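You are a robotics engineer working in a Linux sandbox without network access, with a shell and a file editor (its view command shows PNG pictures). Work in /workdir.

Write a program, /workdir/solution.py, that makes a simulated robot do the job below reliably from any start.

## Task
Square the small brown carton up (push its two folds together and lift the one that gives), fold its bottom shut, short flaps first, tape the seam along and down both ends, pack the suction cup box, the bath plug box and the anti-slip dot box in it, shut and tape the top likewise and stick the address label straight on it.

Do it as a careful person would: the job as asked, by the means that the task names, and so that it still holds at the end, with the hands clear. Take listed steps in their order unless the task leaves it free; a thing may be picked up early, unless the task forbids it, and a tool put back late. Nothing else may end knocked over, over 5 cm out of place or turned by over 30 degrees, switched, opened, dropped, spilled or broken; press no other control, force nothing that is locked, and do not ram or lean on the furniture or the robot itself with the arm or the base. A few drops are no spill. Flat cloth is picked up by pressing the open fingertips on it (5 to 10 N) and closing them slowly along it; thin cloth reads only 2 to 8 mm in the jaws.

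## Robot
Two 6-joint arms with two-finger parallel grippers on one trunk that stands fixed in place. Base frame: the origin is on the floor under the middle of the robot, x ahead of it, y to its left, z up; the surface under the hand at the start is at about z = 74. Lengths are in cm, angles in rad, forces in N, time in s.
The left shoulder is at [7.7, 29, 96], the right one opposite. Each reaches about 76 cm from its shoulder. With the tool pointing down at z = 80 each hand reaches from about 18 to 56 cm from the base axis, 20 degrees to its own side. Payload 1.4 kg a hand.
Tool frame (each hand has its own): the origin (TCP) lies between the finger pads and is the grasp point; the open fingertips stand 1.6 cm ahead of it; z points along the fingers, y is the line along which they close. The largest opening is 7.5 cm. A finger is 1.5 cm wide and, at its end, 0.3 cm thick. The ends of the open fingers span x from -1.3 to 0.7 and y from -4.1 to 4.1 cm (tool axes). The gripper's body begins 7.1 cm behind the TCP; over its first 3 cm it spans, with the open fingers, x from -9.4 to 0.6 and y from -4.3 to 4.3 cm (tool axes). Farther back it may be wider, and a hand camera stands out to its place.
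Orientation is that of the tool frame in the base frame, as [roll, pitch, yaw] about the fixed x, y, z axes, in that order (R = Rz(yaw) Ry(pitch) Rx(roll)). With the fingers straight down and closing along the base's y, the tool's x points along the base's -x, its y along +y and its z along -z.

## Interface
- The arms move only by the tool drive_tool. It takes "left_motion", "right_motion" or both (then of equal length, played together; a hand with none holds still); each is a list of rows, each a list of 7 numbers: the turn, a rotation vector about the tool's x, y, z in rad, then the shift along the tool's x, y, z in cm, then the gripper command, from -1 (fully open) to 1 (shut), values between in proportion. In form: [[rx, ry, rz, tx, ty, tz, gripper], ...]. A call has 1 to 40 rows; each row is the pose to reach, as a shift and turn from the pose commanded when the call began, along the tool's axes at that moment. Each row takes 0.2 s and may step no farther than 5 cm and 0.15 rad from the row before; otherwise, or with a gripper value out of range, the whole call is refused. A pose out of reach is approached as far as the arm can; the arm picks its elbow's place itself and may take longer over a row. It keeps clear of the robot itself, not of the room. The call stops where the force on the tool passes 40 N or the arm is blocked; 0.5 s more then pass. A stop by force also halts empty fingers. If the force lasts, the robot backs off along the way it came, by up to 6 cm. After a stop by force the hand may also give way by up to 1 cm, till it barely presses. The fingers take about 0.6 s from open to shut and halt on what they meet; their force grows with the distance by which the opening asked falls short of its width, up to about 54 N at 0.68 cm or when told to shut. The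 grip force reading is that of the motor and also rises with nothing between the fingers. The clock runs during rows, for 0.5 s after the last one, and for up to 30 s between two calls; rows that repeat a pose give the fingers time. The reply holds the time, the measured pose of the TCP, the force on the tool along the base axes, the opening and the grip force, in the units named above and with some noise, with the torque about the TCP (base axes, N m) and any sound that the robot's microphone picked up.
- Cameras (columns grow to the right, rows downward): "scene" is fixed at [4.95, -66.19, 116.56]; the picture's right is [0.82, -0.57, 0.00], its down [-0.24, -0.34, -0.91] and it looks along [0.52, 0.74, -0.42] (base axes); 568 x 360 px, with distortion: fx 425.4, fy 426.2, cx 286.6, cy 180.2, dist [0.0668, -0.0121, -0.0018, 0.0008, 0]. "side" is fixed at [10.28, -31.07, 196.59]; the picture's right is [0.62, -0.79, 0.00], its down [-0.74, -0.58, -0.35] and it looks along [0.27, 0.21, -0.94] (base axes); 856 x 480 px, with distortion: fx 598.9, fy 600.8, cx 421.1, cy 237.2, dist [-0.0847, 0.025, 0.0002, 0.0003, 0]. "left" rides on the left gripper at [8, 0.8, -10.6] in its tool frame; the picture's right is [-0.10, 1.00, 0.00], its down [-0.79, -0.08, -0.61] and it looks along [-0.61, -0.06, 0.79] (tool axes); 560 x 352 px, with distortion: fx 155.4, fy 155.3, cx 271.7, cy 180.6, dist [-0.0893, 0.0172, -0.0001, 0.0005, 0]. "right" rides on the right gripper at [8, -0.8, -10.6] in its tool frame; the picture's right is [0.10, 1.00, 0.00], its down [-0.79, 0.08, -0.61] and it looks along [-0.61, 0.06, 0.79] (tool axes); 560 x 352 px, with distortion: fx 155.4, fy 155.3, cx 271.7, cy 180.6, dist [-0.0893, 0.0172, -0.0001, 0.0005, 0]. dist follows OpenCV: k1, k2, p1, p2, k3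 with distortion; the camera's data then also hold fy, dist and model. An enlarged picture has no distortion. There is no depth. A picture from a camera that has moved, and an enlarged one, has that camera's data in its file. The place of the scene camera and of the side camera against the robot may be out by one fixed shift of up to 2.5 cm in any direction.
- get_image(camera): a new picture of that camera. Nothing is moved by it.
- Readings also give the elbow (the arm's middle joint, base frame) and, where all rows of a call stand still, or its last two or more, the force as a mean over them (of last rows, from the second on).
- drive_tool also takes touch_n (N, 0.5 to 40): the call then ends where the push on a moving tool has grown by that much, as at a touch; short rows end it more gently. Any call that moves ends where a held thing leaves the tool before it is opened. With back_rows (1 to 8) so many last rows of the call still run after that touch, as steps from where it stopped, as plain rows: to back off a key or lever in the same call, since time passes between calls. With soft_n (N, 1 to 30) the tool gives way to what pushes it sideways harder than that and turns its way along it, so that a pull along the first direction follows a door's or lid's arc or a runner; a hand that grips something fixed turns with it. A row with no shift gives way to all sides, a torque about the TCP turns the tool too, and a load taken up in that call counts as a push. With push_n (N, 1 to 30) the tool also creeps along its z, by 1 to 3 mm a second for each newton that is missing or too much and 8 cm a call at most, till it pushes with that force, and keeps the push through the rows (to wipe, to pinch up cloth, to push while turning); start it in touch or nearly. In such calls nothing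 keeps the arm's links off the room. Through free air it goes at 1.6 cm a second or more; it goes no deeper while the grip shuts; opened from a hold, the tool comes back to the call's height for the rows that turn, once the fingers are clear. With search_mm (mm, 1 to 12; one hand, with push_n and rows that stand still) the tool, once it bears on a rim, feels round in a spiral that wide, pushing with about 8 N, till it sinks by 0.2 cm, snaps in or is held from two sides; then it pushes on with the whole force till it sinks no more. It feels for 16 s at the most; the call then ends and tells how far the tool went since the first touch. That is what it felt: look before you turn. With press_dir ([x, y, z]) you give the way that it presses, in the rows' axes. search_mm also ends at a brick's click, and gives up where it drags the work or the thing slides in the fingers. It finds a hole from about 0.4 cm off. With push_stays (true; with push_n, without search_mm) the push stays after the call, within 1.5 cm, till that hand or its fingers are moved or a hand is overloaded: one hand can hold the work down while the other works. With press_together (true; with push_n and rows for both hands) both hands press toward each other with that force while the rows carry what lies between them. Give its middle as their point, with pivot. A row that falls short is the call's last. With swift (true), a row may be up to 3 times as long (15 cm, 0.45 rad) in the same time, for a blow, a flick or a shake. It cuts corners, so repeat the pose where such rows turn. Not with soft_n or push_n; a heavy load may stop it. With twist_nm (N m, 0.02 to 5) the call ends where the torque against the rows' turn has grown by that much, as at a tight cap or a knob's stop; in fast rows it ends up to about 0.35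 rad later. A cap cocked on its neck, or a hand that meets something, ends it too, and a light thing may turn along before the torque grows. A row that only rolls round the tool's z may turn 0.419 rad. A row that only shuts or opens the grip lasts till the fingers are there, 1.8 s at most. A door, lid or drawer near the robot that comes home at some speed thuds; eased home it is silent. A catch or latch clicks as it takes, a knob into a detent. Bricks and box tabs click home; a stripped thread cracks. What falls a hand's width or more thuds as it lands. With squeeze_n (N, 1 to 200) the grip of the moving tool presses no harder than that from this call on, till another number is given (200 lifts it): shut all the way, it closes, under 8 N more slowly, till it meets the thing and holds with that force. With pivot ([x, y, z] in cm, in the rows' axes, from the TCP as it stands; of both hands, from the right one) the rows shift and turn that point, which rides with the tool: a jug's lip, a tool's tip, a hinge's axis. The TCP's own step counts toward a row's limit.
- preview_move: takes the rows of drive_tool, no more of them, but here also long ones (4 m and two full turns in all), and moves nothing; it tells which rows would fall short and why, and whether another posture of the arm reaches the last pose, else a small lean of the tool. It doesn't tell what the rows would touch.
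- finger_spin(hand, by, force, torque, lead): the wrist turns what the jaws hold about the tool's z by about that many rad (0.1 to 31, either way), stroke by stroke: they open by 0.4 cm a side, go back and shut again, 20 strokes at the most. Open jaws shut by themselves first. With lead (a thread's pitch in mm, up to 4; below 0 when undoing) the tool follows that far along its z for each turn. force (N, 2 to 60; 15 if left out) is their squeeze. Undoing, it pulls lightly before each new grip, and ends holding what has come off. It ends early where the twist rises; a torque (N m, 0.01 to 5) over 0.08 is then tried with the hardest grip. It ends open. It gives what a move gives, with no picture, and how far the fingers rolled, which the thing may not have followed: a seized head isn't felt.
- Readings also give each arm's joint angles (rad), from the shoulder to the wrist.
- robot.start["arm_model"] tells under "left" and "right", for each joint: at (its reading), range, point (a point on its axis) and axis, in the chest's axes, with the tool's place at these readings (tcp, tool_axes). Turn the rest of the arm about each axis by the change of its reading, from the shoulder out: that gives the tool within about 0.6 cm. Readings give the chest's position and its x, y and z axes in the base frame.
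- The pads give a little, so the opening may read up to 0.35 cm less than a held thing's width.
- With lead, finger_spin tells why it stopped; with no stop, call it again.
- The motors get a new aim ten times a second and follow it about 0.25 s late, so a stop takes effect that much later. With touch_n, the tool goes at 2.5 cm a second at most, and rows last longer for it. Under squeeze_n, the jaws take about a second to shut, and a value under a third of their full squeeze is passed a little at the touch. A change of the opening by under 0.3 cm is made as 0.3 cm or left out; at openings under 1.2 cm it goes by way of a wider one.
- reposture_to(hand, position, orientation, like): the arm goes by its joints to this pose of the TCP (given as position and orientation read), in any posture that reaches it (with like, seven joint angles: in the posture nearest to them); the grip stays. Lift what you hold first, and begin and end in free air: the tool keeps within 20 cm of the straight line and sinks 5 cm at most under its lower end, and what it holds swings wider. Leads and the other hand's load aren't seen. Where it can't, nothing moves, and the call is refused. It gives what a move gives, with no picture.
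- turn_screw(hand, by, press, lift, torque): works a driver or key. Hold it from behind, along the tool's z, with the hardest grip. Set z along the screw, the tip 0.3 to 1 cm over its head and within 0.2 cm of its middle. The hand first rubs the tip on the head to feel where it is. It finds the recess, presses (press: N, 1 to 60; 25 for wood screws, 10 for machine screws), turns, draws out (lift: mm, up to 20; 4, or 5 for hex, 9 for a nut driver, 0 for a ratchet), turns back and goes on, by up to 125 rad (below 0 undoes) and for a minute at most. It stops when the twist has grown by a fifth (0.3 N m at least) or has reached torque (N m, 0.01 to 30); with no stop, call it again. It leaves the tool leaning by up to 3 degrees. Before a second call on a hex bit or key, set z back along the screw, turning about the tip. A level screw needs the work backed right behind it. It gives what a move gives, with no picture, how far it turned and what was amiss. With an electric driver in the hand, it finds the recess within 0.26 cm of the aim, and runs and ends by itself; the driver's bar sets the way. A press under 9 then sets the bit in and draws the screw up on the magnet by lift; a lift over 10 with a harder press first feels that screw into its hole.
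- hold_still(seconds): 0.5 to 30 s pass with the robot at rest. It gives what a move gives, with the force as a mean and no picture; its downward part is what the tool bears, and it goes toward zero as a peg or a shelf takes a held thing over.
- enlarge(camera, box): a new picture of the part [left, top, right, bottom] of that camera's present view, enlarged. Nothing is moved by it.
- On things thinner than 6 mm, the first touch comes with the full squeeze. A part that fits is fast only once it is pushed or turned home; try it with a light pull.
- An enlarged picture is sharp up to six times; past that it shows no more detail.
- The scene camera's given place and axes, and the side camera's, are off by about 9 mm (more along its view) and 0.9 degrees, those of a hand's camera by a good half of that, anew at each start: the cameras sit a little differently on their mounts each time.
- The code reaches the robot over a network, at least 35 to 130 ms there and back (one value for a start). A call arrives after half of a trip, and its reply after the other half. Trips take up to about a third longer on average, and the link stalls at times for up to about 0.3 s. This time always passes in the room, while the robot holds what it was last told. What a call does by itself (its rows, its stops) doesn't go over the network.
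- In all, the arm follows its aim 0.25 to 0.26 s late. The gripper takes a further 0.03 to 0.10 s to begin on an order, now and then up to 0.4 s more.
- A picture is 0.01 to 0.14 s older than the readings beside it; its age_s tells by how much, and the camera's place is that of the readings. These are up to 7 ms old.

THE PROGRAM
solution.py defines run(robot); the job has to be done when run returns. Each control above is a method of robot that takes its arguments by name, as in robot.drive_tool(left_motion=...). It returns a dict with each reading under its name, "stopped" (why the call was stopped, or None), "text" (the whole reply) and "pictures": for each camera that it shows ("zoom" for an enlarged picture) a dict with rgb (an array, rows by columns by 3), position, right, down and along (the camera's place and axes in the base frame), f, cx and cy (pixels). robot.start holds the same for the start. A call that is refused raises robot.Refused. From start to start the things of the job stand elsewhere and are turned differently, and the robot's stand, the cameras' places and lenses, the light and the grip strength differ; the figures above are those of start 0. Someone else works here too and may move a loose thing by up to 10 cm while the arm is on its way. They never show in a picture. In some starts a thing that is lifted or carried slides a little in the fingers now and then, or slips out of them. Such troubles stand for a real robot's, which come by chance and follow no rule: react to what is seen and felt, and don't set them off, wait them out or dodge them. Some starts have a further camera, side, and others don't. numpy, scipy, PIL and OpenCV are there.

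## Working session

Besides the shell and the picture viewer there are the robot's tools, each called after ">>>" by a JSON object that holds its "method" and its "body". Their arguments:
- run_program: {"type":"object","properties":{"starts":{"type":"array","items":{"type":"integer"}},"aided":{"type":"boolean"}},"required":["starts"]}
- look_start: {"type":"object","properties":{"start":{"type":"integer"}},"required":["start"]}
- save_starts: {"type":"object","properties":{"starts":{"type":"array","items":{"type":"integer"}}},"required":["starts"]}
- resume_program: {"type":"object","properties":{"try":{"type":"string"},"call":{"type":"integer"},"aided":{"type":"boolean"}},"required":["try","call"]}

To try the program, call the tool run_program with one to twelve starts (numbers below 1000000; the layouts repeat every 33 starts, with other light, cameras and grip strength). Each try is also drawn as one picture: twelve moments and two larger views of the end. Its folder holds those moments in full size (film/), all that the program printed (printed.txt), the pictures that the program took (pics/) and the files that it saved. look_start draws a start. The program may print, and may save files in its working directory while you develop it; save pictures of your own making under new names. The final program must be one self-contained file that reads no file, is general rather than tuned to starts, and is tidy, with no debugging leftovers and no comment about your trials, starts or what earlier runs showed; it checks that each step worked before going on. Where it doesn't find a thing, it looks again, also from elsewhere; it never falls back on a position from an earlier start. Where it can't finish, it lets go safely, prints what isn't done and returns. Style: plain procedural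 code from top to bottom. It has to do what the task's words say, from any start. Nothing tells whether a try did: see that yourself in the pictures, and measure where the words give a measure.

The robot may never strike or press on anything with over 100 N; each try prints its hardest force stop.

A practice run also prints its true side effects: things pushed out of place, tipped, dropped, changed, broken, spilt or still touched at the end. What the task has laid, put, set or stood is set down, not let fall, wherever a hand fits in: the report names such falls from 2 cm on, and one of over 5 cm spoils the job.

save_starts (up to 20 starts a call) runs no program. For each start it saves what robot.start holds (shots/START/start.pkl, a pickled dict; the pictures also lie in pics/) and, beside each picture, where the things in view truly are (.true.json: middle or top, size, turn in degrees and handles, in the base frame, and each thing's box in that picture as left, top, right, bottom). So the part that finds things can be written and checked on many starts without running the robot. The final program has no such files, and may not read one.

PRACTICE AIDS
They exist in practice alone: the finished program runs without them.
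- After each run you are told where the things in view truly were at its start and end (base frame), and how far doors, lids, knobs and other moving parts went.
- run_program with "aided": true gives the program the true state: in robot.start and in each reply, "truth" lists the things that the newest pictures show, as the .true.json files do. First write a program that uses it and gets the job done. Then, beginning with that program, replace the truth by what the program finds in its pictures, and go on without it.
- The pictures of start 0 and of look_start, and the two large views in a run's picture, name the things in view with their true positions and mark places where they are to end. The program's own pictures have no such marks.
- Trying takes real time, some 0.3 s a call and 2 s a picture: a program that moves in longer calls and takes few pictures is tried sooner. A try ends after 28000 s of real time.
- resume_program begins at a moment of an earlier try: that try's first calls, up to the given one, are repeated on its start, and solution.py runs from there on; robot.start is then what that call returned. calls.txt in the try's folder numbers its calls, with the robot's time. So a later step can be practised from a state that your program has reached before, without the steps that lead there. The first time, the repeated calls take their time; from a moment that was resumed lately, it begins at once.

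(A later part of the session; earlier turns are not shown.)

>>> {"method": "run_program", "body": {"starts": [168,169,171,172,173,177,179,183], "aided": true}}

```text
start 168: the program ran to its end; ended at 962 s after 555 calls; force stops 0; side effects: none; picture: runs/071_start168/film.png
truly, at the start (base frame, cm): suction cup box middle [35.9, 9.5, 75.8], turned 148.0 degrees; small brown carton inside top [46.9, -8.0, 81.8], turned -91.0 degrees; bath plug box middle [50.8, 10.2, 75.5], turned 12.0 degrees; anti-slip dot box middle [37.9, 26.4, 75.3], turned 142.0 degrees; address label middle [64.6, 13.0, 81.5], turned -91.0 degrees; small brown carton front bottom flap middle [42.4, -7.9, 74.2], turned to 0.0 degrees (shut 90.0, open 0.0); small brown carton left bottom flap middle [42.9, -4.4, 74.8], turned to 0.0 degrees (shut 90.0, open 0.0); small brown carton back bottom flap middle [42.1, -22.9, 75.1], turned to 0.0 degrees (shut 90.0, open 0.0); small brown carton right bottom flap middle [42.4, -26.4, 74.4], turned to -0.0 degrees (shut 90.0, open 0.0); small brown carton left wall middle [51.4, -4.6, 74.8], turned to 2.0 degrees (shut 90.0, open 0.0); small brown carton back wall middle [51.0, -23.1, 75.1], turned to 178.0 degrees (shut 90.0, open 0.0); small brown carton right wall middle [50.9, -26.7, 74.4], turned to 2.0 degrees (shut 90.0, open 0.0); small brown carton left top flap middle [59.9, -4.8, 74.8], turned to 0.0 degrees (shut 90.0, open 0.0); small brown carton front top flap middle [60.2, -8.4, 74.2], turned to 0.0 degrees (shut 90.0, open 0.0); small brown carton back top flap middle [59.8, -23.3, 75.1], turned to 0.0 degrees (shut 90.0, open 0.0); small brown carton right top flap middle [59.4, -26.8, 74.4],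 turned to -0.0 degrees (shut 90.0, open 0.0)
truly, at the end (base frame, cm): small brown carton middle [46.0, -4.7, 79.2], turned -35.0 degrees; suction cup box middle [39.5, -15.4, 76.5], turned -35.0 degrees; bath plug box middle [50.1, -11.3, 76.2], turned -37.0 degrees; anti-slip dot box middle [40.3, -5.9, 76.0], turned -37.0 degrees; address label middle [39.7, -13.5, 84.5], turned -123.0 degrees; door lever middle [15.6, 51.5, 102.1], turned to -0.0 degrees (shut 0.0, open 40.0); small brown carton back top flap middle [39.6, -14.3, 84.3], turned to 90.3 degrees (shut 90.0, open 0.0); small brown carton back wall middle [37.3, -17.4, 79.2], turned to 91.4 degrees (shut 90.0, open 0.0); small brown carton right top flap middle [47.6, -15.4, 83.9], turned to 90.0 degrees (shut 90.0, open 0.0); small brown carton left top flap middle [35.7, -6.7, 83.9], turned to 90.0 degrees (shut 90.0, open 0.0); small brown carton front top flap middle [43.8, -7.8, 84.3], turned to 90.2 degrees (shut 90.0, open 0.0); small brown carton right wall middle [50.8, -17.6, 79.2], turned to 88.6 degrees (shut 90.0, open 0.0); small brown carton back bottom flap middle [39.6, -14.3, 74.2], turned to 90.0 degrees (shut 90.0, open 0.0); blue tape gun middle [49.4, -50.1, 76.9], turned 9.0 degrees; small brown carton left wall middle [32.5, -4.6, 79.2], turned to 88.6 degrees (shut 90.0, open 0.0); small brown carton left bottom flap middle [35.7, -6.7, 74.5], turned to 89.7 degrees (shut 90.0, open 0.0)
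truly, parts that move: small brown carton front bottom flap turns from 90 (shut) to 0 (open) degrees: 0 at the start, -2.7 to 90.6 on the way, 90 at the end; small brown carton left bottom flap turns from 90 (shut) to 0 (open) degrees: 0 at the start, 0 to 164.1 on the way, 89.7 at the end; small brown carton back bottom flap turns from 90 (shut) to 0 (open) degrees: 0 at the start, -7.1 to 90.6 on the way, 90 at the end; small brown carton right bottom flap turns from 90 (shut) to 0 (open) degrees: -0 at the start, -1.2 to 166.1 on the way, 89.8 at the end; small brown carton left wall turns from 90 (shut) to 0 (open) degrees: 2 at the start, 2 to 135 on the way, 88.6 at the end; small brown carton back wall turns from 90 (shut) to 0 (open) degrees: 178 at the start, 45 to 178 on the way, 91.4 at the end; small brown carton right wall turns from 90 (shut) to 0 (open) degrees: 2 at the start, 2 to 135 on the way, 88.6 at the end; small brown carton left top flap turns from 90 (shut) to 0 (open) degrees: 0 at the start, 0 to 149.2 on the way, 90 at the end
Could not tape the top: the gun was moved.

start 169: the program ran to its end; ended at 1136 s after 610 calls; force stops 1, the hardest at 40 N; side effects: none; picture: runs/071_start169/film.png
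truly, at the start (base frame, cm): small brown carton middle [47.3, -4.9, 74.2], turned -99.0 degrees; suction cup box middle [38.0, 22.9, 75.8], turned 35.0 degrees; small brown carton inside top [42.9, -4.2, 81.8], turned -99.0 degrees; bath plug box middle [54.8, 29.9, 75.5], turned -126.0 degrees; anti-slip dot box middle [34.6, 39.7, 75.3], turned 34.0 degrees; address label middle [67.3, 22.6, 81.5], turned -103.0 degrees; small brown carton front bottom flap middle [38.5, -3.5, 74.2], turned to 0.0 degrees (shut 90.0, open 0.0); small brown carton left bottom flap middle [39.4, -0.1, 74.8], turned to 0.0 degrees (shut 90.0, open 0.0); small brown carton back bottom flap middle [36.2, -18.3, 75.1], turned to 0.0 degrees (shut 90.0, open 0.0); small brown carton right bottom flap middle [36.0, -21.8, 74.4], turned to -0.0 degrees (shut 90.0, open 0.0); small brown carton left wall middle [47.8, -1.4, 74.8], turned to 2.0 degrees (shut 90.0, open 0.0); small brown carton back wall middle [45.0, -19.7, 75.1], turned to 178.0 degrees (shut 90.0, open 0.0); small brown carton right wall middle [44.4, -23.2, 74.4], turned to 2.0 degrees (shut 90.0, open 0.0); small brown carton left top flap middle [56.2, -2.7, 74.8], turned to 0.0 degrees (shut 90.0, open 0.0); small brown carton front top flap middle [56.1, -6.2, 74.2], turned to 0.0 degrees (shut 90.0, open 0.0); small brown carton back top flap middle [53.7, -21.1, 75.1], turned to 0.0 degrees (shut 90.0, open 0.0)
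truly, at the end (base frame, cm): small brown carton middle [45.0, -3.3, 79.2], turned -29.0 degrees; suction cup box middle [40.4, -14.8, 76.4], turned 152.0 degrees; small brown carton inside top [41.3, -10.0, 74.8], turned -29.0 degrees; bath plug box middle [49.5, -10.1, 76.2], turned -29.0 degrees; anti-slip dot box middle [40.0, -5.1, 76.0], turned 149.0 degrees; address label middle [39.9, -12.7, 84.5], turned -119.0 degrees; small brown carton back top flap middle [39.5, -13.4, 84.3], turned to 90.2 degrees (shut 90.0, open 0.0); small brown carton back wall middle [37.6, -16.7, 79.2], turned to 90.2 degrees (shut 90.0, open 0.0); small brown carton right top flap middle [47.8, -13.6, 83.9], turned to 89.9 degrees (shut 90.0, open 0.0); small brown carton left top flap middle [34.9, -6.4, 83.9], turned to 89.9 degrees (shut 90.0, open 0.0); door lever middle [11.4, 57.2, 102.1], turned to -0.0 degrees (shut 0.0, open 40.0); small brown carton front top flap middle [43.2, -6.6, 84.4], turned to 89.1 degrees (shut 90.0, open 0.0); small brown carton back bottom flap middle [39.5, -13.4, 74.2], turned to 90.0 degrees (shut 90.0, open 0.0); small brown carton right wall middle [51.1, -15.4, 79.2], turned to 89.8 degrees (shut 90.0, open 0.0); small brown carton left wall middle [31.5, -4.6, 79.2], turned to 89.8 degrees (shut 90.0, open 0.0); small brown carton left bottom flap middle [34.9, -6.4, 74.5], turned to 89.7 degrees (shut 90.0, open 0.0)
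truly, parts that move: small brown carton front bottom flap turns from 90 (shut) to 0 (open) degrees: 0 at the start, -3.6 to 90.6 on the way, 90 at the end; small brown carton left bottom flap turns from 90 (shut) to 0 (open) degrees: 0 at the start, 0 to 166.6 on the way, 89.7 at the end; small brown carton back bottom flap turns from 90 (shut) to 0 (open) degrees: 0 at the start, -7.6 to 90.7 on the way, 90 at the end; small brown carton right bottom flap turns from 90 (shut) to 0 (open) degrees: -0 at the start, -0 to 166.3 on the way, 89.8 at the end; small brown carton left wall turns from 90 (shut) to 0 (open) degrees: 2 at the start, 2 to 135 on the way, 89.8 at the end; small brown carton back wall turns from 90 (shut) to 0 (open) degrees: 178 at the start, 45 to 178 on the way, 90.2 at the end; small brown carton right wall turns from 90 (shut) to 0 (open) degrees: 2 at the start, 2 to 135 on the way, 89.8 at the end; small brown carton left top flap turns from 90 (shut) to 0 (open) degrees: 0 at the start, 0 to 149.6 on the way, 89.9 at the end
Could not tape the bottom: the tape does not hold the seam.

start 171: the program ran to its end; ended at 895 s after 507 calls; force stops 0; side effects: order cups broken; order cups was dropped, not set down; suction cup box was let fall 20 cm into its place; picture: runs/071_start171/film.png
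truly, at the start (base frame, cm): suction cup box middle [27.3, 21.3, 75.8], turned -141.0 degrees; small brown carton inside top [40.8, -1.4, 81.8], turned -83.0 degrees; bath plug box middle [32.0, 32.1, 75.5], turned 3.0 degrees; anti-slip dot box middle [45.2, 37.6, 75.3], turned 112.0 degrees; address label middle [55.5, 21.9, 81.5], turned -83.0 degrees; small brown carton left bottom flap middle [36.4, 1.6, 74.8], turned to 0.0 degrees (shut 90.0, open 0.0); small brown carton front bottom flap middle [36.4, -1.9, 74.2], turned to 0.0 degrees (shut 90.0, open 0.0); small brown carton back bottom flap middle [38.1, -16.8, 75.1], turned to 0.0 degrees (shut 90.0, open 0.0); small brown carton left wall middle [44.8, 2.6, 74.8], turned to 2.0 degrees (shut 90.0, open 0.0); small brown carton right bottom flap middle [38.9, -20.2, 74.4], turned to -0.0 degrees (shut 90.0, open 0.0); small brown carton back wall middle [46.9, -15.8, 75.1], turned to 178.0 degrees (shut 90.0, open 0.0); label feeder middle [58.8, 22.3, 77.7], turned -83.0 degrees; small brown carton right wall middle [47.3, -19.3, 74.4], turned to 2.0 degrees (shut 90.0, open 0.0); small brown carton left top flap middle [53.3, 3.6, 74.8], turned to 0.0 degrees (shut 90.0, open 0.0); small brown carton front top flap middle [54.0, 0.1, 74.2], turned to 0.0 degrees (shut 90.0, open 0.0); small brown carton back top flap middle [55.7, -14.8, 75.1], turned to 0.0 degrees (shut 90.0, open 0.0)
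truly, at the end (base frame, cm): small brown carton middle [46.3, -4.0, 79.2], turned -34.0 degrees; suction cup box middle [30.6, -32.8, 75.8], turned 5.0 degrees; small brown carton inside top [42.0, -10.3, 74.8], turned -34.0 degrees; bath plug box middle [50.1, -11.4, 76.2], turned -31.0 degrees; anti-slip dot box middle [40.9, -5.6, 76.0], turned -35.0 degrees; address label middle [40.8, -13.0, 84.5], turned -123.0 degrees; small brown carton back top flap middle [40.4, -13.9, 84.3], turned to 90.3 degrees (shut 90.0, open 0.0); small brown carton back wall middle [38.3, -17.1, 79.2], turned to 92.6 degrees (shut 90.0, open 0.0); small brown carton right top flap middle [48.3, -14.8, 83.9], turned to 90.0 degrees (shut 90.0, open 0.0); small brown carton left top flap middle [36.3, -6.3, 83.9], turned to 90.0 degrees (shut 90.0, open 0.0); blue tape gun middle [48.8, -42.9, 76.9], turned 17.0 degrees; small brown carton back bottom flap middle [40.4, -13.9, 74.2], turned to 90.0 degrees (shut 90.0, open 0.0); small brown carton front top flap middle [44.2, -7.1, 84.3], turned to 90.2 degrees (shut 90.0, open 0.0); small brown carton right wall middle [51.6, -16.8, 79.2], turned to 87.4 degrees (shut 90.0, open 0.0); small brown carton left wall middle [33.0, -4.3, 79.2], turned to 87.4 degrees (shut 90.0, open 0.0); small brown carton right bottom flap middle [48.3, -14.8, 74.5], turned to 89.7 degrees (shut 90.0, open 0.0)
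truly, parts that move: small brown carton left bottom flap turns from 90 (shut) to 0 (open) degrees: 0 at the start, 0 to 164.7 on the way, 89.7 at the end; small brown carton front bottom flap turns from 90 (shut) to 0 (open) degrees: 0 at the start, -5.1 to 90.6 on the way, 90 at the end; small brown carton back bottom flap turns from 90 (shut) to 0 (open) degrees: 0 at the start, -15.9 to 90.6 on the way, 90 at the end; small brown carton left wall turns from 90 (shut) to 0 (open) degrees: 2 at the start, 2 to 135 on the way, 87.4 at the end; small brown carton right bottom flap turns from 90 (shut) to 0 (open) degrees: -0 at the start, -1.3 to 165.4 on the way, 89.7 at the end; small brown carton back wall turns from 90 (shut) to 0 (open) degrees: 178 at the start, 45 to 178 on the way, 92.6 at the end; small brown carton right wall turns from 90 (shut) to 0 (open) degrees: 2 at the start, 2 to 135 on the way, 87.4 at the end; small brown carton left top flap turns from 90 (shut) to 0 (open) degrees: 0 at the start, 0 to 149.6 on the way, 90 at the end

start 172: the program ran to its end; ended at 1321 s after 756 calls; force stops 33, the hardest at 50 N; side effects: none; picture: runs/071_start172/film.png
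truly, at the start (base frame, cm): suction cup box middle [58.8, 19.8, 75.8], turned 174.0 degrees; small brown carton inside top [43.3, -15.8, 81.8], turned -96.0 degrees; bath plug box middle [53.3, 7.2, 75.5], turned 154.0 degrees; anti-slip dot box middle [41.0, 26.1, 75.3], turned -57.0 degrees; address label middle [62.8, 3.6, 81.5], turned -96.0 degrees; small brown carton left bottom flap middle [39.7, -11.8, 74.8], turned to 0.0 degrees (shut 90.0, open 0.0); small brown carton front bottom flap middle [38.9, -15.3, 74.2], turned to 0.0 degrees (shut 90.0, open 0.0); small brown carton left wall middle [48.1, -12.8, 74.8], turned to 2.0 degrees (shut 90.0, open 0.0); small brown carton back bottom flap middle [37.2, -30.2, 75.1], turned to 0.0 degrees (shut 90.0, open 0.0); small brown carton right bottom flap middle [37.2, -33.7, 74.4], turned to -0.0 degrees (shut 90.0, open 0.0); small brown carton back wall middle [46.0, -31.2, 75.1], turned to 178.0 degrees (shut 90.0, open 0.0); small brown carton left top flap middle [56.5, -13.8, 74.8], turned to 0.0 degrees (shut 90.0, open 0.0); small brown carton front top flap middle [56.5, -17.3, 74.2], turned to 0.0 degrees (shut 90.0, open 0.0); small brown carton right wall middle [45.6, -34.7, 74.4], turned to 2.0 degrees (shut 90.0, open 0.0); small brown carton back top flap middle [54.8, -32.2, 75.1], turned to 0.0 degrees (shut 90.0, open 0.0); small brown carton right top flap middle [54.0, -35.6, 74.4], turned to -0.0 degrees (shut 90.0, open 0.0)
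truly, at the end (base frame, cm): small brown carton middle [48.3, -4.5, 79.2], turned -40.0 degrees; suction cup box middle [40.8, -14.5, 76.5], turned 139.0 degrees; small brown carton inside top [43.3, -10.3, 74.8], turned -40.0 degrees; anti-slip dot box middle [42.2, -5.1, 76.0], turned -35.0 degrees; address label middle [63.1, 3.6, 82.6], turned -96.0 degrees; small brown carton back top flap middle [38.4, -16.1, 88.1], turned to 0.6 degrees (shut 90.0, open 0.0); door lever middle [17.4, 46.2, 102.1], turned to -0.0 degrees (shut 0.0, open 40.0); small brown carton back wall middle [38.4, -16.2, 79.2], turned to 90.1 degrees (shut 90.0, open 0.0); small brown carton right top flap middle [49.2, -15.3, 85.4], turned to 66.6 degrees (shut 90.0, open 0.0); small brown carton left top flap middle [37.5, -5.3, 85.4], turned to 67.1 degrees (shut 90.0, open 0.0); small brown carton right wall middle [51.8, -17.6, 79.2], turned to 89.9 degrees (shut 90.0, open 0.0); small brown carton back bottom flap middle [40.8, -13.2, 74.2], turned to 90.0 degrees (shut 90.0, open 0.0); small brown carton front top flap middle [48.3, -4.5, 88.1], turned to 1.3 degrees (shut 90.0, open 0.0); small brown carton right bottom flap middle [48.9, -15.1, 74.5], turned to 89.7 degrees (shut 90.0, open 0.0); blue tape gun middle [40.1, -59.2, 76.9], turned 17.0 degrees; small brown carton left wall middle [34.8, -3.1, 79.2], turned to 89.9 degrees (shut 90.0, open 0.0)
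truly, parts that move: small brown carton left bottom flap turns from 90 (shut) to 0 (open) degrees: 0 at the start, 0 to 164.2 on the way, 89.7 at the end; small brown carton front bottom flap turns from 90 (shut) to 0 (open) degrees: 0 at the start, -2.2 to 90.6 on the way, 90 at the end; small brown carton left wall turns from 90 (shut) to 0 (open) degrees: 2 at the start, 2 to 135 on the way, 89.9 at the end; small brown carton back bottom flap turns from 90 (shut) to 0 (open) degrees: 0 at the start, -8.8 to 90.7 on the way, 90 at the end; small brown carton right bottom flap turns from 90 (shut) to 0 (open) degrees: -0 at the start, -0 to 165.3 on the way, 89.7 at the end; small brown carton back wall turns from 90 (shut) to 0 (open) degrees: 178 at the start, 45 to 178 on the way, 90.1 at the end; small brown carton left top flap turns from 90 (shut) to 0 (open) degrees: 0 at the start, 0 to 112.8 on the way, 67.1 at the end; small brown carton front top flap turns from 90 (shut) to 0 (open) degrees: 0 at the start, -7.5 to 7.3 on the way, 1.3 at the end
Could not pack the bath plug box: the bath plug box was moved.
Could not fold the long top flaps: the long flaps do not stay half shut.
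Could not fold the long top flaps: the long flaps do not stay half shut.
Could not tape the top: the carton was moved.
Could not tape the top: the tape does not catch.
Could not tape the top: the tape does not catch.
Could not tape the top: the long flaps do not shut.

start 173: the program ran to its end; ended at 1045 s after 565 calls; force stops 0; side effects: order cups broken; order cups was dropped, not set down; suction cup box was let fall 16 cm into its place; picture: runs/071_start173/film.png
truly, at the start (base frame, cm): suction cup box middle [44.0, 37.2, 75.8], turned 104.0 degrees; small brown carton inside top [43.2, -6.5, 81.8], turned -93.0 degrees; bath plug box middle [33.0, 13.1, 75.5], turned -102.0 degrees; anti-slip dot box middle [48.4, 16.9, 75.3], turned -138.0 degrees; address label middle [61.8, 13.9, 81.5], turned -93.0 degrees; small brown carton front bottom flap middle [38.8, -6.3, 74.2], turned to 0.0 degrees (shut 90.0, open 0.0); small brown carton left bottom flap middle [39.4, -2.8, 74.8], turned to 0.0 degrees (shut 90.0, open 0.0); small brown carton back bottom flap middle [37.9, -21.2, 75.1], turned to 0.0 degrees (shut 90.0, open 0.0); small brown carton left wall middle [47.9, -3.3, 74.8], turned to 2.0 degrees (shut 90.0, open 0.0); small brown carton right bottom flap middle [38.1, -24.8, 74.4], turned to -0.0 degrees (shut 90.0, open 0.0); small brown carton back wall middle [46.8, -21.8, 75.1], turned to 178.0 degrees (shut 90.0, open 0.0); small brown carton right wall middle [46.6, -25.3, 74.4], turned to 2.0 degrees (shut 90.0, open 0.0); small brown carton left top flap middle [56.4, -3.8, 74.8], turned to 0.0 degrees (shut 90.0, open 0.0); small brown carton front top flap middle [56.6, -7.3, 74.2], turned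 to 0.0 degrees (shut 90.0, open 0.0); small brown carton back top flap middle [55.7, -22.3, 75.1], turned to 0.0 degrees (shut 90.0, open 0.0); small brown carton right top flap middle [55.1, -25.8, 74.4], turned to -0.0 degrees (shut 90.0, open 0.0)
truly, at the end (base frame, cm): small brown carton middle [48.1, -3.7, 79.2], turned -33.0 degrees; suction cup box middle [42.6, -12.2, 76.5], turned 151.0 degrees; small brown carton inside top [43.9, -10.1, 74.8], turned -33.0 degrees; bath plug box middle [52.2, -10.3, 76.2], turned -38.0 degrees; anti-slip dot box middle [43.3, -4.5, 76.0], turned -35.0 degrees; address label middle [42.6, -12.8, 84.5], turned -122.0 degrees; door lever middle [14.2, 54.0, 102.1], turned to -0.0 degrees (shut 0.0, open 40.0); small brown carton back top flap middle [42.2, -13.6, 84.3], turned to 90.2 degrees (shut 90.0, open 0.0); small brown carton back wall middle [40.1, -16.9, 79.2], turned to 91.7 degrees (shut 90.0, open 0.0); small brown carton right top flap middle [50.3, -14.3, 83.9], turned to 89.9 degrees (shut 90.0, open 0.0); small brown carton left top flap middle [38.0, -6.2, 83.9], turned to 89.9 degrees (shut 90.0, open 0.0); blue tape gun middle [44.4, -48.7, 76.9], turned 7.0 degrees; small brown carton back bottom flap middle [42.2, -13.6, 74.2], turned to 90.0 degrees (shut 90.0, open 0.0); small brown carton front top flap middle [46.0, -6.9, 84.3], turned to 90.2 degrees (shut 90.0, open 0.0); small brown carton right wall middle [53.5, -16.3, 79.2], turned to 88.3 degrees (shut 90.0, open 0.0); small brown carton left wall middle [34.7, -4.2, 79.2], turned to 88.3 degrees (shut 90.0, open 0.0)
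truly, parts that move: small brown carton front bottom flap turns from 90 (shut) to 0 (open) degrees: 0 at the start, -3.3 to 90.6 on the way, 90 at the end; small brown carton left bottom flap turns from 90 (shut) to 0 (open) degrees: 0 at the start, 0 to 165.1 on the way, 89.7 at the end; small brown carton back bottom flap turns from 90 (shut) to 0 (open) degrees: 0 at the start, -8.1 to 90.6 on the way, 90 at the end; small brown carton left wall turns from 90 (shut) to 0 (open) degrees: 2 at the start, 2 to 135 on the way, 88.3 at the end; small brown carton right bottom flap turns from 90 (shut) to 0 (open) degrees: -0 at the start, -1.2 to 163.6 on the way, 89.8 at the end; small brown carton back wall turns from 90 (shut) to 0 (open) degrees: 178 at the start, 45 to 178 on the way, 91.7 at the end; small brown carton right wall turns from 90 (shut) to 0 (open) degrees: 2 at the start, 2 to 135 on the way, 88.3 at the end; small brown carton left top flap turns from 90 (shut) to 0 (open) degrees: 0 at the start, 0 to 149.5 on the way, 89.9 at the end
Could not tape the top: the tape does not hold the seam.

start 177: the program ran to its end; ended at 1848 s after 691 calls; force stops 20, the hardest at 47 N; side effects: order carton back top is still touched; picture: runs/071_start177/film.png
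truly, at the start (base frame, cm): small brown carton middle [36.7, -10.3, 74.2], turned -78.0 degrees; suction cup box middle [26.0, 9.9, 75.8], turned -158.0 degrees; small brown carton inside top [32.3, -11.2, 81.8], turned -78.0 degrees; bath plug box middle [39.6, 11.7, 75.5], turned -171.0 degrees; anti-slip dot box middle [30.6, 29.5, 75.3], turned 61.0 degrees; address label middle [47.5, 18.5, 81.5], turned -77.0 degrees; small brown carton left bottom flap middle [27.7, -8.6, 74.8], turned to 0.0 degrees (shut 90.0, open 0.0); small brown carton front bottom flap middle [28.0, -12.1, 74.2], turned to 0.0 degrees (shut 90.0, open 0.0); small brown carton left wall middle [36.0, -6.8, 74.8], turned to 2.0 degrees (shut 90.0, open 0.0); label feeder middle [50.8, 19.3, 77.7], turned -77.0 degrees; small brown carton left top flap middle [44.3, -5.1, 74.8], turned to 0.0 degrees (shut 90.0, open 0.0); small brown carton back bottom flap middle [31.2, -26.8, 75.1], turned to 0.0 degrees (shut 90.0, open 0.0); small brown carton front top flap middle [45.4, -8.4, 74.2], turned to 0.0 degrees (shut 90.0, open 0.0); small brown carton back wall middle [39.9, -24.9, 75.1], turned to 178.0 degrees (shut 90.0, open 0.0); small brown carton right bottom flap middle [32.3, -30.1, 74.4], turned to -0.0 degrees (shut 90.0, open 0.0); small brown carton right wall middle [40.6, -28.4, 74.4], turned to 2.0 degrees (shut 90.0, open 0.0)
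truly, at the end (base frame, cm): small brown carton middle [51.4, -12.6, 86.5], turned 117.0 degrees; suction cup box middle [38.8, -14.7, 80.4], turned 96.0 degrees; small brown carton inside top [42.6, -11.6, 87.0], turned 117.0 degrees; bath plug box middle [46.3, -11.7, 79.6], turned 108.0 degrees; anti-slip dot box middle [46.9, -17.0, 88.6], turned 108.0 degrees; address label middle [47.5, 18.6, 81.5], turned -77.0 degrees; small brown carton left top flap middle [46.9, -21.0, 93.0], turned to 82.3 degrees (shut 90.0, open 0.0); small brown carton left wall middle [44.9, -16.7, 97.3], turned to 87.7 degrees (shut 90.0, open 0.0); small brown carton back top flap middle [40.8, -26.8, 85.0], turned to 0.1 degrees (shut 90.0, open 0.0); small brown carton left bottom flap middle [43.0, -12.0, 94.1], turned to 89.7 degrees (shut 90.0, open 0.0); small brown carton back wall middle [37.3, -18.7, 86.0], turned to 92.3 degrees (shut 90.0, open 0.0); small brown carton back bottom flap middle [38.8, -12.5, 86.5], turned to 89.2 degrees (shut 90.0, open 0.0); small brown carton front top flap middle [54.9, -20.7, 85.5], turned to 0.9 degrees (shut 90.0, open 0.0); small brown carton front bottom flap middle [45.9, -9.5, 87.0], turned to 89.2 degrees (shut 90.0, open 0.0); small brown carton right top flap middle [46.4, -20.7, 77.9], turned to 64.8 degrees (shut 90.0, open 0.0); small brown carton right bottom flap middle [42.0, -10.7, 79.4], turned to 89.7 degrees (shut 90.0, open 0.0)
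truly, parts that move: small brown carton left bottom flap turns from 90 (shut) to 0 (open) degrees: 0 at the start, 0 to 164.6 on the way, 89.7 at the end; small brown carton front bottom flap turns from 90 (shut) to 0 (open) degrees: 0 at the start, -4.9 to 90.7 on the way, 89.2 at the end; small brown carton left wall turns from 90 (shut) to 0 (open) degrees: 2 at the start, 2 to 135 on the way, 87.7 at the end; small brown carton left top flap turns from 90 (shut) to 0 (open) degrees: 0 at the start, 0 to 149.5 on the way, 82.3 at the end; small brown carton back bottom flap turns from 90 (shut) to 0 (open) degrees: 0 at the start, -37.9 to 90.7 on the way, 89.2 at the end; small brown carton front top flap turns from 90 (shut) to 0 (open) degrees: 0 at the start, -24.8 to 12.7 on the way, 0.9 at the end; small brown carton back wall turns from 90 (shut) to 0 (open) degrees: 178 at the start, 45 to 178 on the way, 92.3 at the end; small brown carton right bottom flap turns from 90 (shut) to 0 (open) degrees: -0 at the start, -0.7 to 166 on the way, 89.7 at the end
Could not square the carton up: the carton does not stay square.
Could not square the carton up: the carton does not stay square.
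Could not fold the long top flaps: the carton is not to be seen.
Could not get clear: the carton is not to be seen.
Could not fold the long top flaps: the carton is not to be seen.
Could not get clear: the carton is not to be seen.
Could not fold the long top flaps: the carton is not to be seen.
Could not get clear: the carton is not to be seen.
Could not fold the long top flaps: the carton is not to be seen.
Could not get clear: the carton is not to be seen.

start 179: the program ran to its end; ended at 662 s after 341 calls; force stops 0; side effects: none; picture: runs/071_start179/film.png
truly, at the start (base frame, cm): suction cup box middle [42.6, 2.9, 75.8], turned -48.0 degrees; small brown carton inside top [35.8, -17.1, 81.8], turned -86.0 degrees; bath plug box middle [57.1, 3.9, 75.5], turned 120.0 degrees; anti-slip dot box middle [56.2, 16.9, 75.3], turned 134.0 degrees; address label middle [66.2, 3.2, 81.5], turned -96.0 degrees; small brown carton front bottom flap middle [31.4, -17.4, 74.2], turned to 0.0 degrees (shut 90.0, open 0.0); small brown carton left bottom flap middle [31.5, -13.9, 74.8], turned to 0.0 degrees (shut 90.0, open 0.0); small brown carton back bottom flap middle [32.5, -32.3, 75.1], turned to 0.0 degrees (shut 90.0, open 0.0); small brown carton back wall middle [41.4, -31.7, 75.1], turned to 178.0 degrees (shut 90.0, open 0.0); small brown carton left wall middle [40.0, -13.2, 74.8], turned to 2.0 degrees (shut 90.0, open 0.0); small brown carton right bottom flap middle [33.2, -35.8, 74.4], turned to -0.0 degrees (shut 90.0, open 0.0); small brown carton right wall middle [41.7, -35.2, 74.4], turned to 2.0 degrees (shut 90.0, open 0.0); small brown carton front top flap middle [49.1, -16.1, 74.2], turned to 0.0 degrees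 (shut 90.0, open 0.0); small brown carton left top flap middle [48.5, -12.6, 74.8], turned to 0.0 degrees (shut 90.0, open 0.0); small brown carton back top flap middle [50.2, -31.0, 75.1], turned to 0.0 degrees (shut 90.0, open 0.0); small brown carton right top flap middle [50.1, -34.5, 74.4], turned to -0.0 degrees (shut 90.0, open 0.0)
truly, at the end (base frame, cm): small brown carton middle [44.7, -3.9, 79.2], turned -39.0 degrees; suction cup box middle [40.7, 16.9, 75.8], turned 1.0 degrees; bath plug box middle [55.8, 1.9, 75.5], turned 150.0 degrees; anti-slip dot box middle [56.2, 16.9, 75.3], turned 134.0 degrees; address label middle [66.2, 3.2, 81.5], turned -96.0 degrees; small brown carton back top flap middle [35.7, -16.2, 88.1], turned to 1.1 degrees (shut 90.0, open 0.0); door lever middle [19.7, 46.3, 102.1], turned to -0.0 degrees (shut 0.0, open 40.0); small brown carton back wall middle [35.6, -16.3, 79.2], turned to 92.6 degrees (shut 90.0, open 0.0); small brown carton right top flap middle [48.9, -17.0, 87.7], turned to -0.0 degrees (shut 90.0, open 0.0); small brown carton left top flap middle [31.4, -3.1, 87.7], turned to -0.0 degrees (shut 90.0, open 0.0); small brown carton right wall middle [48.9, -17.0, 79.2], turned to 87.4 degrees (shut 90.0, open 0.0); small brown carton back bottom flap middle [38.0, -13.3, 74.2], turned to 90.4 degrees (shut 90.0, open 0.0); small brown carton right bottom flap middle [45.8, -14.8, 74.7], turned to 91.9 degrees (shut 90.0, open 0.0); small brown carton front top flap middle [44.7, -3.8, 88.1], turned to -0.8 degrees (shut 90.0, open 0.0); small brown carton left wall middle [31.4, -3.1, 79.2], turned to 87.4 degrees (shut 90.0, open 0.0); small brown carton left bottom flap middle [34.5, -5.4, 74.9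], turned to 94.8 degrees (shut 90.0, open 0.0)
truly, parts that move: small brown carton front bottom flap turns from 90 (shut) to 0 (open) degrees: 0 at the start, -3.9 to 90.6 on the way, 90.4 at the end; small brown carton left bottom flap turns from 90 (shut) to 0 (open) degrees: 0 at the start, 0 to 166.4 on the way, 94.8 at the end; small brown carton back bottom flap turns from 90 (shut) to 0 (open) degrees: 0 at the start, -8.2 to 90.6 on the way, 90.4 at the end; small brown carton back wall turns from 90 (shut) to 0 (open) degrees: 178 at the start, 45 to 178 on the way, 92.6 at the end; small brown carton left wall turns from 90 (shut) to 0 (open) degrees: 2 at the start, 2 to 135 on the way, 87.4 at the end; small brown carton right bottom flap turns from 90 (shut) to 0 (open) degrees: -0 at the start, -0 to 159.4 on the way, 91.9 at the end; small brown carton right wall turns from 90 (shut) to 0 (open) degrees: 2 at the start, 2 to 135 on the way, 87.4 at the end; small brown carton front top flap turns from 90 (shut) to 0 (open) degrees: 0 at the start, -7.2 to 4.5 on the way, -0.8 at the end
Could not turn the carton over: the bath plug box was moved.
Could not pack the bath plug box: the bath plug box is not to be seen.
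Could not pack the bath plug box: the bath plug box was moved.
Could not pack the bath plug box: the bath plug box was moved.
Could not pack the bath plug box: the bath plug box was moved.

start 183: the program ran to its end; ended at 600 s after 289 calls; force stops 0; side effects: none; picture: runs/071_start183/film.png
truly, at the start (base frame, cm): suction cup box middle [32.3, 24.7, 75.8], turned -98.0 degrees; small brown carton inside top [44.1, 0.6, 81.8], turned -84.0 degrees; bath plug box middle [47.2, 17.9, 75.5], turned 29.0 degrees; anti-slip dot box middle [31.8, 41.8, 75.3], turned 149.0 degrees; address label middle [58.8, 23.9, 81.5], turned -84.0 degrees; small brown carton back bottom flap middle [41.4, -14.8, 75.1], turned to 0.0 degrees (shut 90.0, open 0.0); small brown carton front bottom flap middle [39.7, 0.1, 74.2], turned to 0.0 degrees (shut 90.0, open 0.0); small brown carton left bottom flap middle [39.7, 3.6, 74.8], turned to 0.0 degrees (shut 90.0, open 0.0); small brown carton right bottom flap middle [42.2, -18.2, 74.4], turned to -0.0 degrees (shut 90.0, open 0.0); small brown carton back wall middle [50.2, -13.8, 75.1], turned to 178.0 degrees (shut 90.0, open 0.0); small brown carton left wall middle [48.2, 4.6, 74.8], turned to 2.0 degrees (shut 90.0, open 0.0); small brown carton right wall middle [50.6, -17.3, 74.4], turned to 2.0 degrees (shut 90.0, open 0.0); small brown carton back top flap middle [59.1, -12.8, 75.1], turned to 0.0 degrees (shut 90.0, open 0.0); small brown carton front top flap middle [57.4, 2.1, 74.2], turned to 0.0 degrees (shut 90.0, open 0.0); small brown carton left top flap middle [56.6, 5.6, 74.8], turned to 0.0 degrees (shut 90.0, open 0.0); small brown carton right top flap middle [59.1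, -16.3, 74.4], turned to -0.0 degrees (shut 90.0, open 0.0)
truly, at the end (base frame, cm): small brown carton middle [18.5, 19.3, 86.0], turned -78.0 degrees; suction cup box middle [36.9, 30.8, 75.8], turned -102.0 degrees; small brown carton inside top [25.8, 20.9, 90.8], turned -78.0 degrees; bath plug box middle [46.6, 34.7, 75.5], turned 0.0 degrees; anti-slip dot box middle [31.8, 41.8, 75.3], turned 149.0 degrees; address label middle [58.8, 23.9, 81.5], turned -84.0 degrees; small brown carton back bottom flap middle [30.2, 22.1, 93.9], turned to 52.9 degrees (shut 90.0, open 0.0); small brown carton left bottom flap middle [24.3, 28.3, 90.5], turned to 98.1 degrees (shut 90.0, open 0.0); small brown carton left wall middle [23.6, 32.0, 86.3], turned to 90.6 degrees (shut 90.0, open 0.0); small brown carton back wall middle [33.5, 22.8, 86.7], turned to 89.4 degrees (shut 90.0, open 0.0); small brown carton front bottom flap middle [21.2, 19.9, 93.5], turned to 53.0 degrees (shut 90.0, open 0.0); small brown carton right bottom flap middle [27.4, 13.8, 90.5], turned to 98.5 degrees (shut 90.0, open 0.0); small brown carton left top flap middle [24.0, 31.9, 77.8], turned to 1.5 degrees (shut 90.0, open 0.0); small brown carton back top flap middle [33.8, 22.8, 77.8], turned to 1.0 degrees (shut 90.0, open 0.0); small brown carton right wall middle [28.4, 10.1, 86.4], turned to 90.6 degrees (shut 90.0, open 0.0); small brown carton front top flap middle [19.3, 19.4, 77.2], turned to 6.0 degrees (shut 90.0, open 0.0)
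truly, parts that move: small brown carton back bottom flap turns from 90 (shut) to 0 (open) degrees: 0 at the start, -7.5 to 90.7 on the way, 52.9 at the end; small brown carton front bottom flap turns from 90 (shut) to 0 (open) degrees: 0 at the start, -2.1 to 90.7 on the way, 53 at the end; small brown carton left bottom flap turns from 90 (shut) to 0 (open) degrees: 0 at the start, 0 to 164.4 on the way, 98.1 at the end; small brown carton right bottom flap turns from 90 (shut) to 0 (open) degrees: -0 at the start, -1.4 to 165.3 on the way, 98.5 at the end; small brown carton back wall turns from 90 (shut) to 0 (open) degrees: 178 at the start, 45 to 178 on the way, 89.4 at the end; small brown carton left wall turns from 90 (shut) to 0 (open) degrees: 2 at the start, 2 to 135 on the way, 90.6 at the end; small brown carton right wall turns from 90 (shut) to 0 (open) degrees: 2 at the start, 2 to 135 on the way, 90.6 at the end; small brown carton back top flap turns from 90 (shut) to 0 (open) degrees: 0 at the start, -5.7 to 4.1 on the way, 1 at the end
Could not square the carton up: the bath plug box slipped from the fingers.
Could not tape the bottom: the gun slipped from the fingers.
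Could not tape the bottom: the tape does not hold the seam.
Could not tape the bottom: the suction cup box is not to be seen.
Could not tape the bottom: the suction cup box is not to be seen.
```

```bash
cd /workdir && for s in 171 173 172 177 168; do echo "== $s"; awk '/==== 6 /,/==== 9 /' runs/071_start$s/log.txt | grep -vE "places|! shift|see in hand" | cut -c1-170 | head -24; done
```

```text
== 171
! ==== 6 pack the bath plug box t378 ck s6 call 183
#183 see bath pl [29.  28.1] [78.] err [-3. -4.] [75] s83 n6 d1.06
! pinch 6.2 right [0, -3.5, -15, 1] 15 [ 42. -10.  52.]
#192 t401 pinched R p[ 39.9 -18.4  91.6] e[ 0.3 -0.   0.6] a0.7 F[ 0  1 -1] g0.3
#193 t406 set R p[49.6 -5.8 90.6] e[0.2 0.  0.4] a0.9 F[1 0 2] g0.3
   wall 93 |   1   1   1  -0 | LOW  90  90   ?  96 [ 42.2 -10.1  79.2] yaw 52 tip 0
#197 see carton [42.4 -9.8] [51. 92.  1. -1.  6.  1.  0.] err [0.2 0.3] [ 0  0  0 -2  4  1] s75 n73 d0.17 [59, 32]
#200 see carton [ 41.8 -10.4] [52. 92. -3.  6.  8.  1.  0.] err [-0.4 -0.4] [ 0  0 -5  5  7  1] s90 n73 d0.18 [70, 53]
#203 see bath pl [32.  32.5] [3.] err [0.  0.4] [0] s100 n24 d0.22
#211 t433 gripped L p[32.  32.6 76.9] e[-0.3  0.1  0.3] a0.9 F[-1  1  1] g5.4
#219 see bath pl [43.6  8.1] [-30.] err [-0.   0.1] [0] s96 n25 d0.21
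#226 see bath pl [43.5  8.6] [-30.] err [-0.1  0.6] [0] s31 n29 d0.25
#234 t468 gripped R p[41.4 10.  76.7] e[ 0.2 -0.   0.1] a0.7 F[ 0 -1  0] g5.4
  lowered [-0.23  0.1  -0.06]
  boxes bath [ 3.1 -7.  -2. ] 0
#251 see bath pl [ 49.9 -11.8] [-37.] err [-0.2 -0.2] [-1] s33 n24 d0.32
  boxes bath [ 3.6 -7.  -2.9] 3
! ==== 7 pack the suction cup box t489 ck s7 call 253
#253 see carton [ 42.4 -10.1] [51. 93. -1.  1.  4.  1.  0.] err [-0.  -0.1] [ 0  1 -2  0  3  1] s94 n162 d0.14
#261 t501 gripped L p[27.5 21.5 77.5] e[-0.1  0.2  0.2] a1.4 F[-1  0  0] g5.1
#278 t533 gripped R p[28.   8.4 76.8] e[-0.  -0.3 -0.6] a0.7 F[0 0 1] g5.1
  lowered [0.11 0.22 0.84]
  boxes suct [-1.5 -0.3 -0.9] -3 bath [ 3.6 -7.  -3. ] 2
   #291 drive_tool heard: crack
== 173
! ==== 6 pack the bath plug box t387 ck s6 call 183
#183 see bath pl [33.  13.2] [78.] err [0.  0.1] [0] s82 n17 d0.44
! pinch 6.2 right [0, 0, -15, 1] 35 [ 42. -10.  52.]
#193 t407 pinched R p[ 34.4 -15.2  94.2] e[0.7 0.4 1.4] a3.4 F[ 1  0 -1] g0.3
#194 t412 set R p[47.  -3.6 91. ] e[0.5 0.1 0.7] a2.0 F[0 0 4] g0.3
   wall 93 |   2   1   1  -0 | [42.8 -9.8 79.3] yaw 52 tip 0
#199 see carton [ 42.6 -10.3] [51. 93.  7.  1.  1.  0. -0.] err [-0.1 -0.3] [ 0  0 12  0  0  0] s89 n235 d0.10 [81, 46]
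#203 see carton [ 42.7 -10.3] [51. 93. -6.  1.  0.  1. -0.] err [-0.  -0.3] [ 0  0 -1  0 -1  1] s96 n289 d0.10 [89, 56]
#211 t438 gripped R p[33.2 13.7 76.9] e[0.2 0.4 0.2] a0.8 F[0 0 2] g5.4
#220 see bath pl [ 28.5 -39.9] [60.] err [-0.2 -0.4] [0] s100 n25 d0.20
#226 see bath pl [ 28.5 -39.8] [60.] err [-0.2 -0.3] [0] s48 n25 d0.18
#234 t473 gripped R p[ 30.  -37.3  76.6] e[-0.  -0.1 -0. ] a0.3 F[-1  0  0] g5.4
  lowered [-0.27 -0.09 -0.23]
  boxes bath [ 3.  -6.8 -2.2] -0
#251 see bath pl [ 52.8 -12.4] [82.] err [ 2.4 -0.9] [-61] s0 n12 d2.00
  boxes bath [ 3.5 -6.9 -2.9] 2
! ==== 7 pack the suction cup box t496 ck s7 call 253
#261 t511 gripped L p[44.1 37.  77.3] e[ 0. -0. -0.] a0.3 F[-1  0  0] g5.1
#277 t538 gripped R p[31.3 14.6 76.8] e[ 0.  -0.2 -0.6] a0.4 F[ 0 -1  2] g5.1
  lowered [0.19 0.29 1.03]
  boxes suct [-1.3 -0.3 -0.9] -2 bath [ 3.5 -7.  -3. ] 2
   #290 drive_tool heard: crack
  boxes suct [ 1.  -0.3 -0.7] -6 bath [ 3.5 -7.1 -2.9] 2
#300 see suction [40.8 -8.8] [138.] err [-1.9  1.5] [-3] s40 n25 d0.38
== 172
! ==== 6 pack the bath plug box t420 ck s6 call 221
#221 see bath pl [36.5 19.6] [202.] err [ 1.6 -0.6] [82] s67 n42 d0.28
! pinch 6.6 right [0, 0, -15, 1] 15 [ 42. -10.  52.]
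#228 t440 pinched R p[ 37.5 -13.7  91.7] e[0.3 0.  0.6] a1.1 F[ 1  0 -1] g0.2
#229 t444 set R p[46.7 -3.5 90.3] e[0.1 0.2 0.1] a0.7 F[3 3 3] g0.2
   wall 93 |   1   1   1  -0 | [42.2 -9.8 79.3] yaw 52 tip 0
#235 see carton [42.1 -9.6] [52. 93.  1.  1.  1.  1. -0.] err [-0.1  0.1] [-1  0  0  0  0  1] s90 n236 d0.11 [82, 53]
#240 see carton [42.1 -9.7] [52. 93. -2.  2.  1.  1. -0.] err [-0.2  0.1] [-1  1 -3  0  0  0] s92 n238 d0.11 [84, 40]
#246 see bath pl [35.1 20.5] [120.] err [0.2 0.3] [0] s68 n59 d0.19
!! FAILED pack the bath plug box the bath plug box was moved
#254 see carton [42.  -9.6] [52. 93.  3.  1.  1.  2. -0.] err [-0.2  0.1] [ 0  0  1 -1  0  2] s91 n283 d0.10 [85, 49]
#265 t498 gripped R p[36.6 17.7 76.7] e[ 0.  -0.2  0. ] a0.6 F[-2 -3  0] g5.4
  lowered [-0.26 -0.05 -0.16]
  boxes bath [ 3.5 -6.7 -2. ] 1
#284 see bath pl [ 50.5 -10.2] [-40.] err [0.2 0.3] [-2] s3 n29 d1.59
  boxes bath [ 4.2 -6.9 -2.9] 2
! ==== 7 pack the suction cup box t524 ck s7 call 286
#294 t536 gripped L p[59.4 19.6 77.4] e[ 0.5 -0.1  0.3] a1.0 F[-2  0  1] g5.1
#314 t568 gripped R p[ 28.9 -24.8  77.4] e[-0.  -0.  -0.1] a0.5 F[-1  0  2] g5.1
  lowered [0.34 0.34 0.9 ]
  boxes suct [-1.2  0.2 -1. ] -1 bath [ 4.2 -7.  -3. ] 2
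  boxes suct [-4.3 -0.6 -1.4] 0 bath [ 4.3 -7.  -3. ] 2
#337 see suction [ 42.1 -10. ] [-39.] err [1.6 3.2] [-4] s10 n21 d1.57
  boxes suct [-3.  -0.5 -2.7] 0 bath [ 4.2 -6.9 -3. ] 2
== 177
! ==== 6 pack the bath plug box t626 ck s6 call 305
! pinch 5.0 right [0, 3.5, 0, 1] 35 [ 40. -12.  40.]
#313 t648 pinched R p[ 30.2 -12.7  94. ] e[0.4 0.4 1.2] a3.0 F[ 1 -2  0] g0.3
#314 t652 set R p[43.8 -4.1 91.1] e[ 0.3 -0.1  0.9] a2.0 F[1 0 2] g0.2
   wall 93 |   2   1   6   0 | LOW  90  90  98   ? [ 40.9 -12.2  79.3] yaw 40 tip 0
#320 see carton [ 40.7 -12.8] [40. 93. -7.  1.  5.  2. -0.] err [ 0.  -0.5] [ 0  0 -1  0  0  2] s87 n283 d0.08 [81, 50]
#325 see carton [ 40.6 -12.9] [40. 93. -7.  1.  5.  2. -0.] err [-0.  -0.5] [ 0  0 -1  0 -1  2] s92 n275 d0.08 [85, 48]
#334 t677 gripped L p[40.5 28.9 76.4] e[-0.1 -0.  -0.1] a0.6 F[-2  0  0] g5.4
#344 see bath pl [ 29.4 -25.3] [-57.] err [-0.2 -0.6] [3] s98 n42 d0.14
#355 t717 gripped R p[ 30.8 -27.4  76.4] e[-0.3  0.1 -0.1] a0.5 F[1 0 0] g5.4
  lowered [-0.14  0.06  0.02]
  boxes bath [ 3.1 -7.  -1.8] 0
#374 see bath pl [ 47.7 -16. ] [137.] err [-0.2 -0.6] [3] s26 n27 d0.24
  boxes bath [ 3.5 -6.9 -2.7] 4
! ==== 7 pack the suction cup box t744 ck s7 call 376
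#386 t758 gripped L p[22.1 16.9 77.1] e[-0.3  0.  -0.2] a0.9 F[1 0 0] g5.1
#406 t785 gripped R p[25.7  2.5 77.5] e[0.  0.1 0.1] a0.1 F[-1 -2  1] g5.1
  lowered [0.24 0.29 0.86]
  boxes suct [-1.3 -0.2 -0.9] -2 bath [ 3.7 -7.  -3. ] 4
  boxes suct [-4.3 -0.6 -1.5] -0 bath [ 3.7 -7.1 -3. ] 4
#429 see suction [ 33.1 -18.5] [86.] err [-4.9 -2.4] [-47] s7 n28 d1.25
  boxes suct [-3.1 -0.6 -2.7] -0 bath [ 3.7 -7.1 -3. ] 4
! ==== 8 pack the anti-slip dot box t814 ck s8 call 431
#431 see carton [ 39.8 -14.1] [43. 93. -7.  0.  5.  1.  0.] err [-0.1 -0.5] [ 0  0 -1  0  0  1] s94 n341 d0.07
== 168
! ==== 6 pack the bath plug box t418 ck s6 call 214
#214 see bath pl [39.8 13.5] [-91.] err [-13.1 -12.9] [89] s0 n0 d2.00
#216 see bath pl [52.9 26.7] [0.] err [-0.   0.3] [0] s57 n21 d0.25
#218 see bath pl [53.  27.6] [-1.] err [0.1 1.2] [-1] s48 n46 d0.23
! pinch 6.4 right [0, -3.5, -15, 1] 15 [ 42. -10.  52.]
#226 t445 pinched R p[ 42.4 -13.5  91.8] e[0.5 0.1 0.8] a1.1 F[ 1  1 -1] g0.3
#227 t450 set R p[49.2 -5.8 90.4] e[-0.2  0.1  0.1] a0.2 F[2 2 1] g0.2
   wall 93 |   0   1   1  -0 | LOW  90  90   ?  97 [ 42.1 -10.2  79.3] yaw 52 tip 0
#232 see carton [42.2 -9.9] [52. 93.  1. -3.  3. -1.  0.] err [0.1 0.4] [-1  0  1 -4  1 -1] s90 n216 d0.12 [82, 52]
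#236 see carton [42.2 -9.8] [51. 93.  5. -4.  3. -1.  0.] err [0.1 0.4] [-1  1  5 -5  1 -1] s92 n202 d0.13 [83, 59]
#240 see bath pl [52.9 26.7] [-0.] err [0.  0.3] [0] s88 n24 d0.23
#247 t475 gripped L p[53.2 26.8 76.8] e[0.3 0.2 0.1] a0.7 F[-2  0  0] g5.4
#255 see bath pl [49.7  4.7] [-30.] err [-0.1  0.1] [0] s79 n24 d0.22
#262 see bath pl [49.7  5.3] [-30.] err [-0.1  0.7] [0] s65 n20 d0.23
#269 t511 gripped R p[46.8  6.6 76.3] e[-0.2 -0.1 -0.3] a0.3 F[-2 -3  0] g5.4
  lowered [-0.32  0.03 -0.28]
  boxes bath [ 3.3 -6.8 -2.1] 1
#286 see bath pl [ 52.7 -11.5] [-113.] err [ 2.4 -0.4] [-77] s8 n12 d1.85
  boxes bath [ 4.  -6.8 -2.8] 5
! ==== 7 pack the suction cup box t532 ck s7 call 288
#297 t547 gripped R p[34.7 14.4 76.7] e[-0.1 -0.2 -0.1] a0.2 F[ 0  0 -1] g5.1
#313 t567 gripped R p[ 34.2 -48.6  77.4] e[-0.1  0.   0.1] a0.5 F[-2  1  0] g5.1
  lowered [0.15 0.4  0.78]
  boxes suct [-1.2  0.2 -0.9] -1 bath [ 3.9 -6.8 -3. ] 5
```

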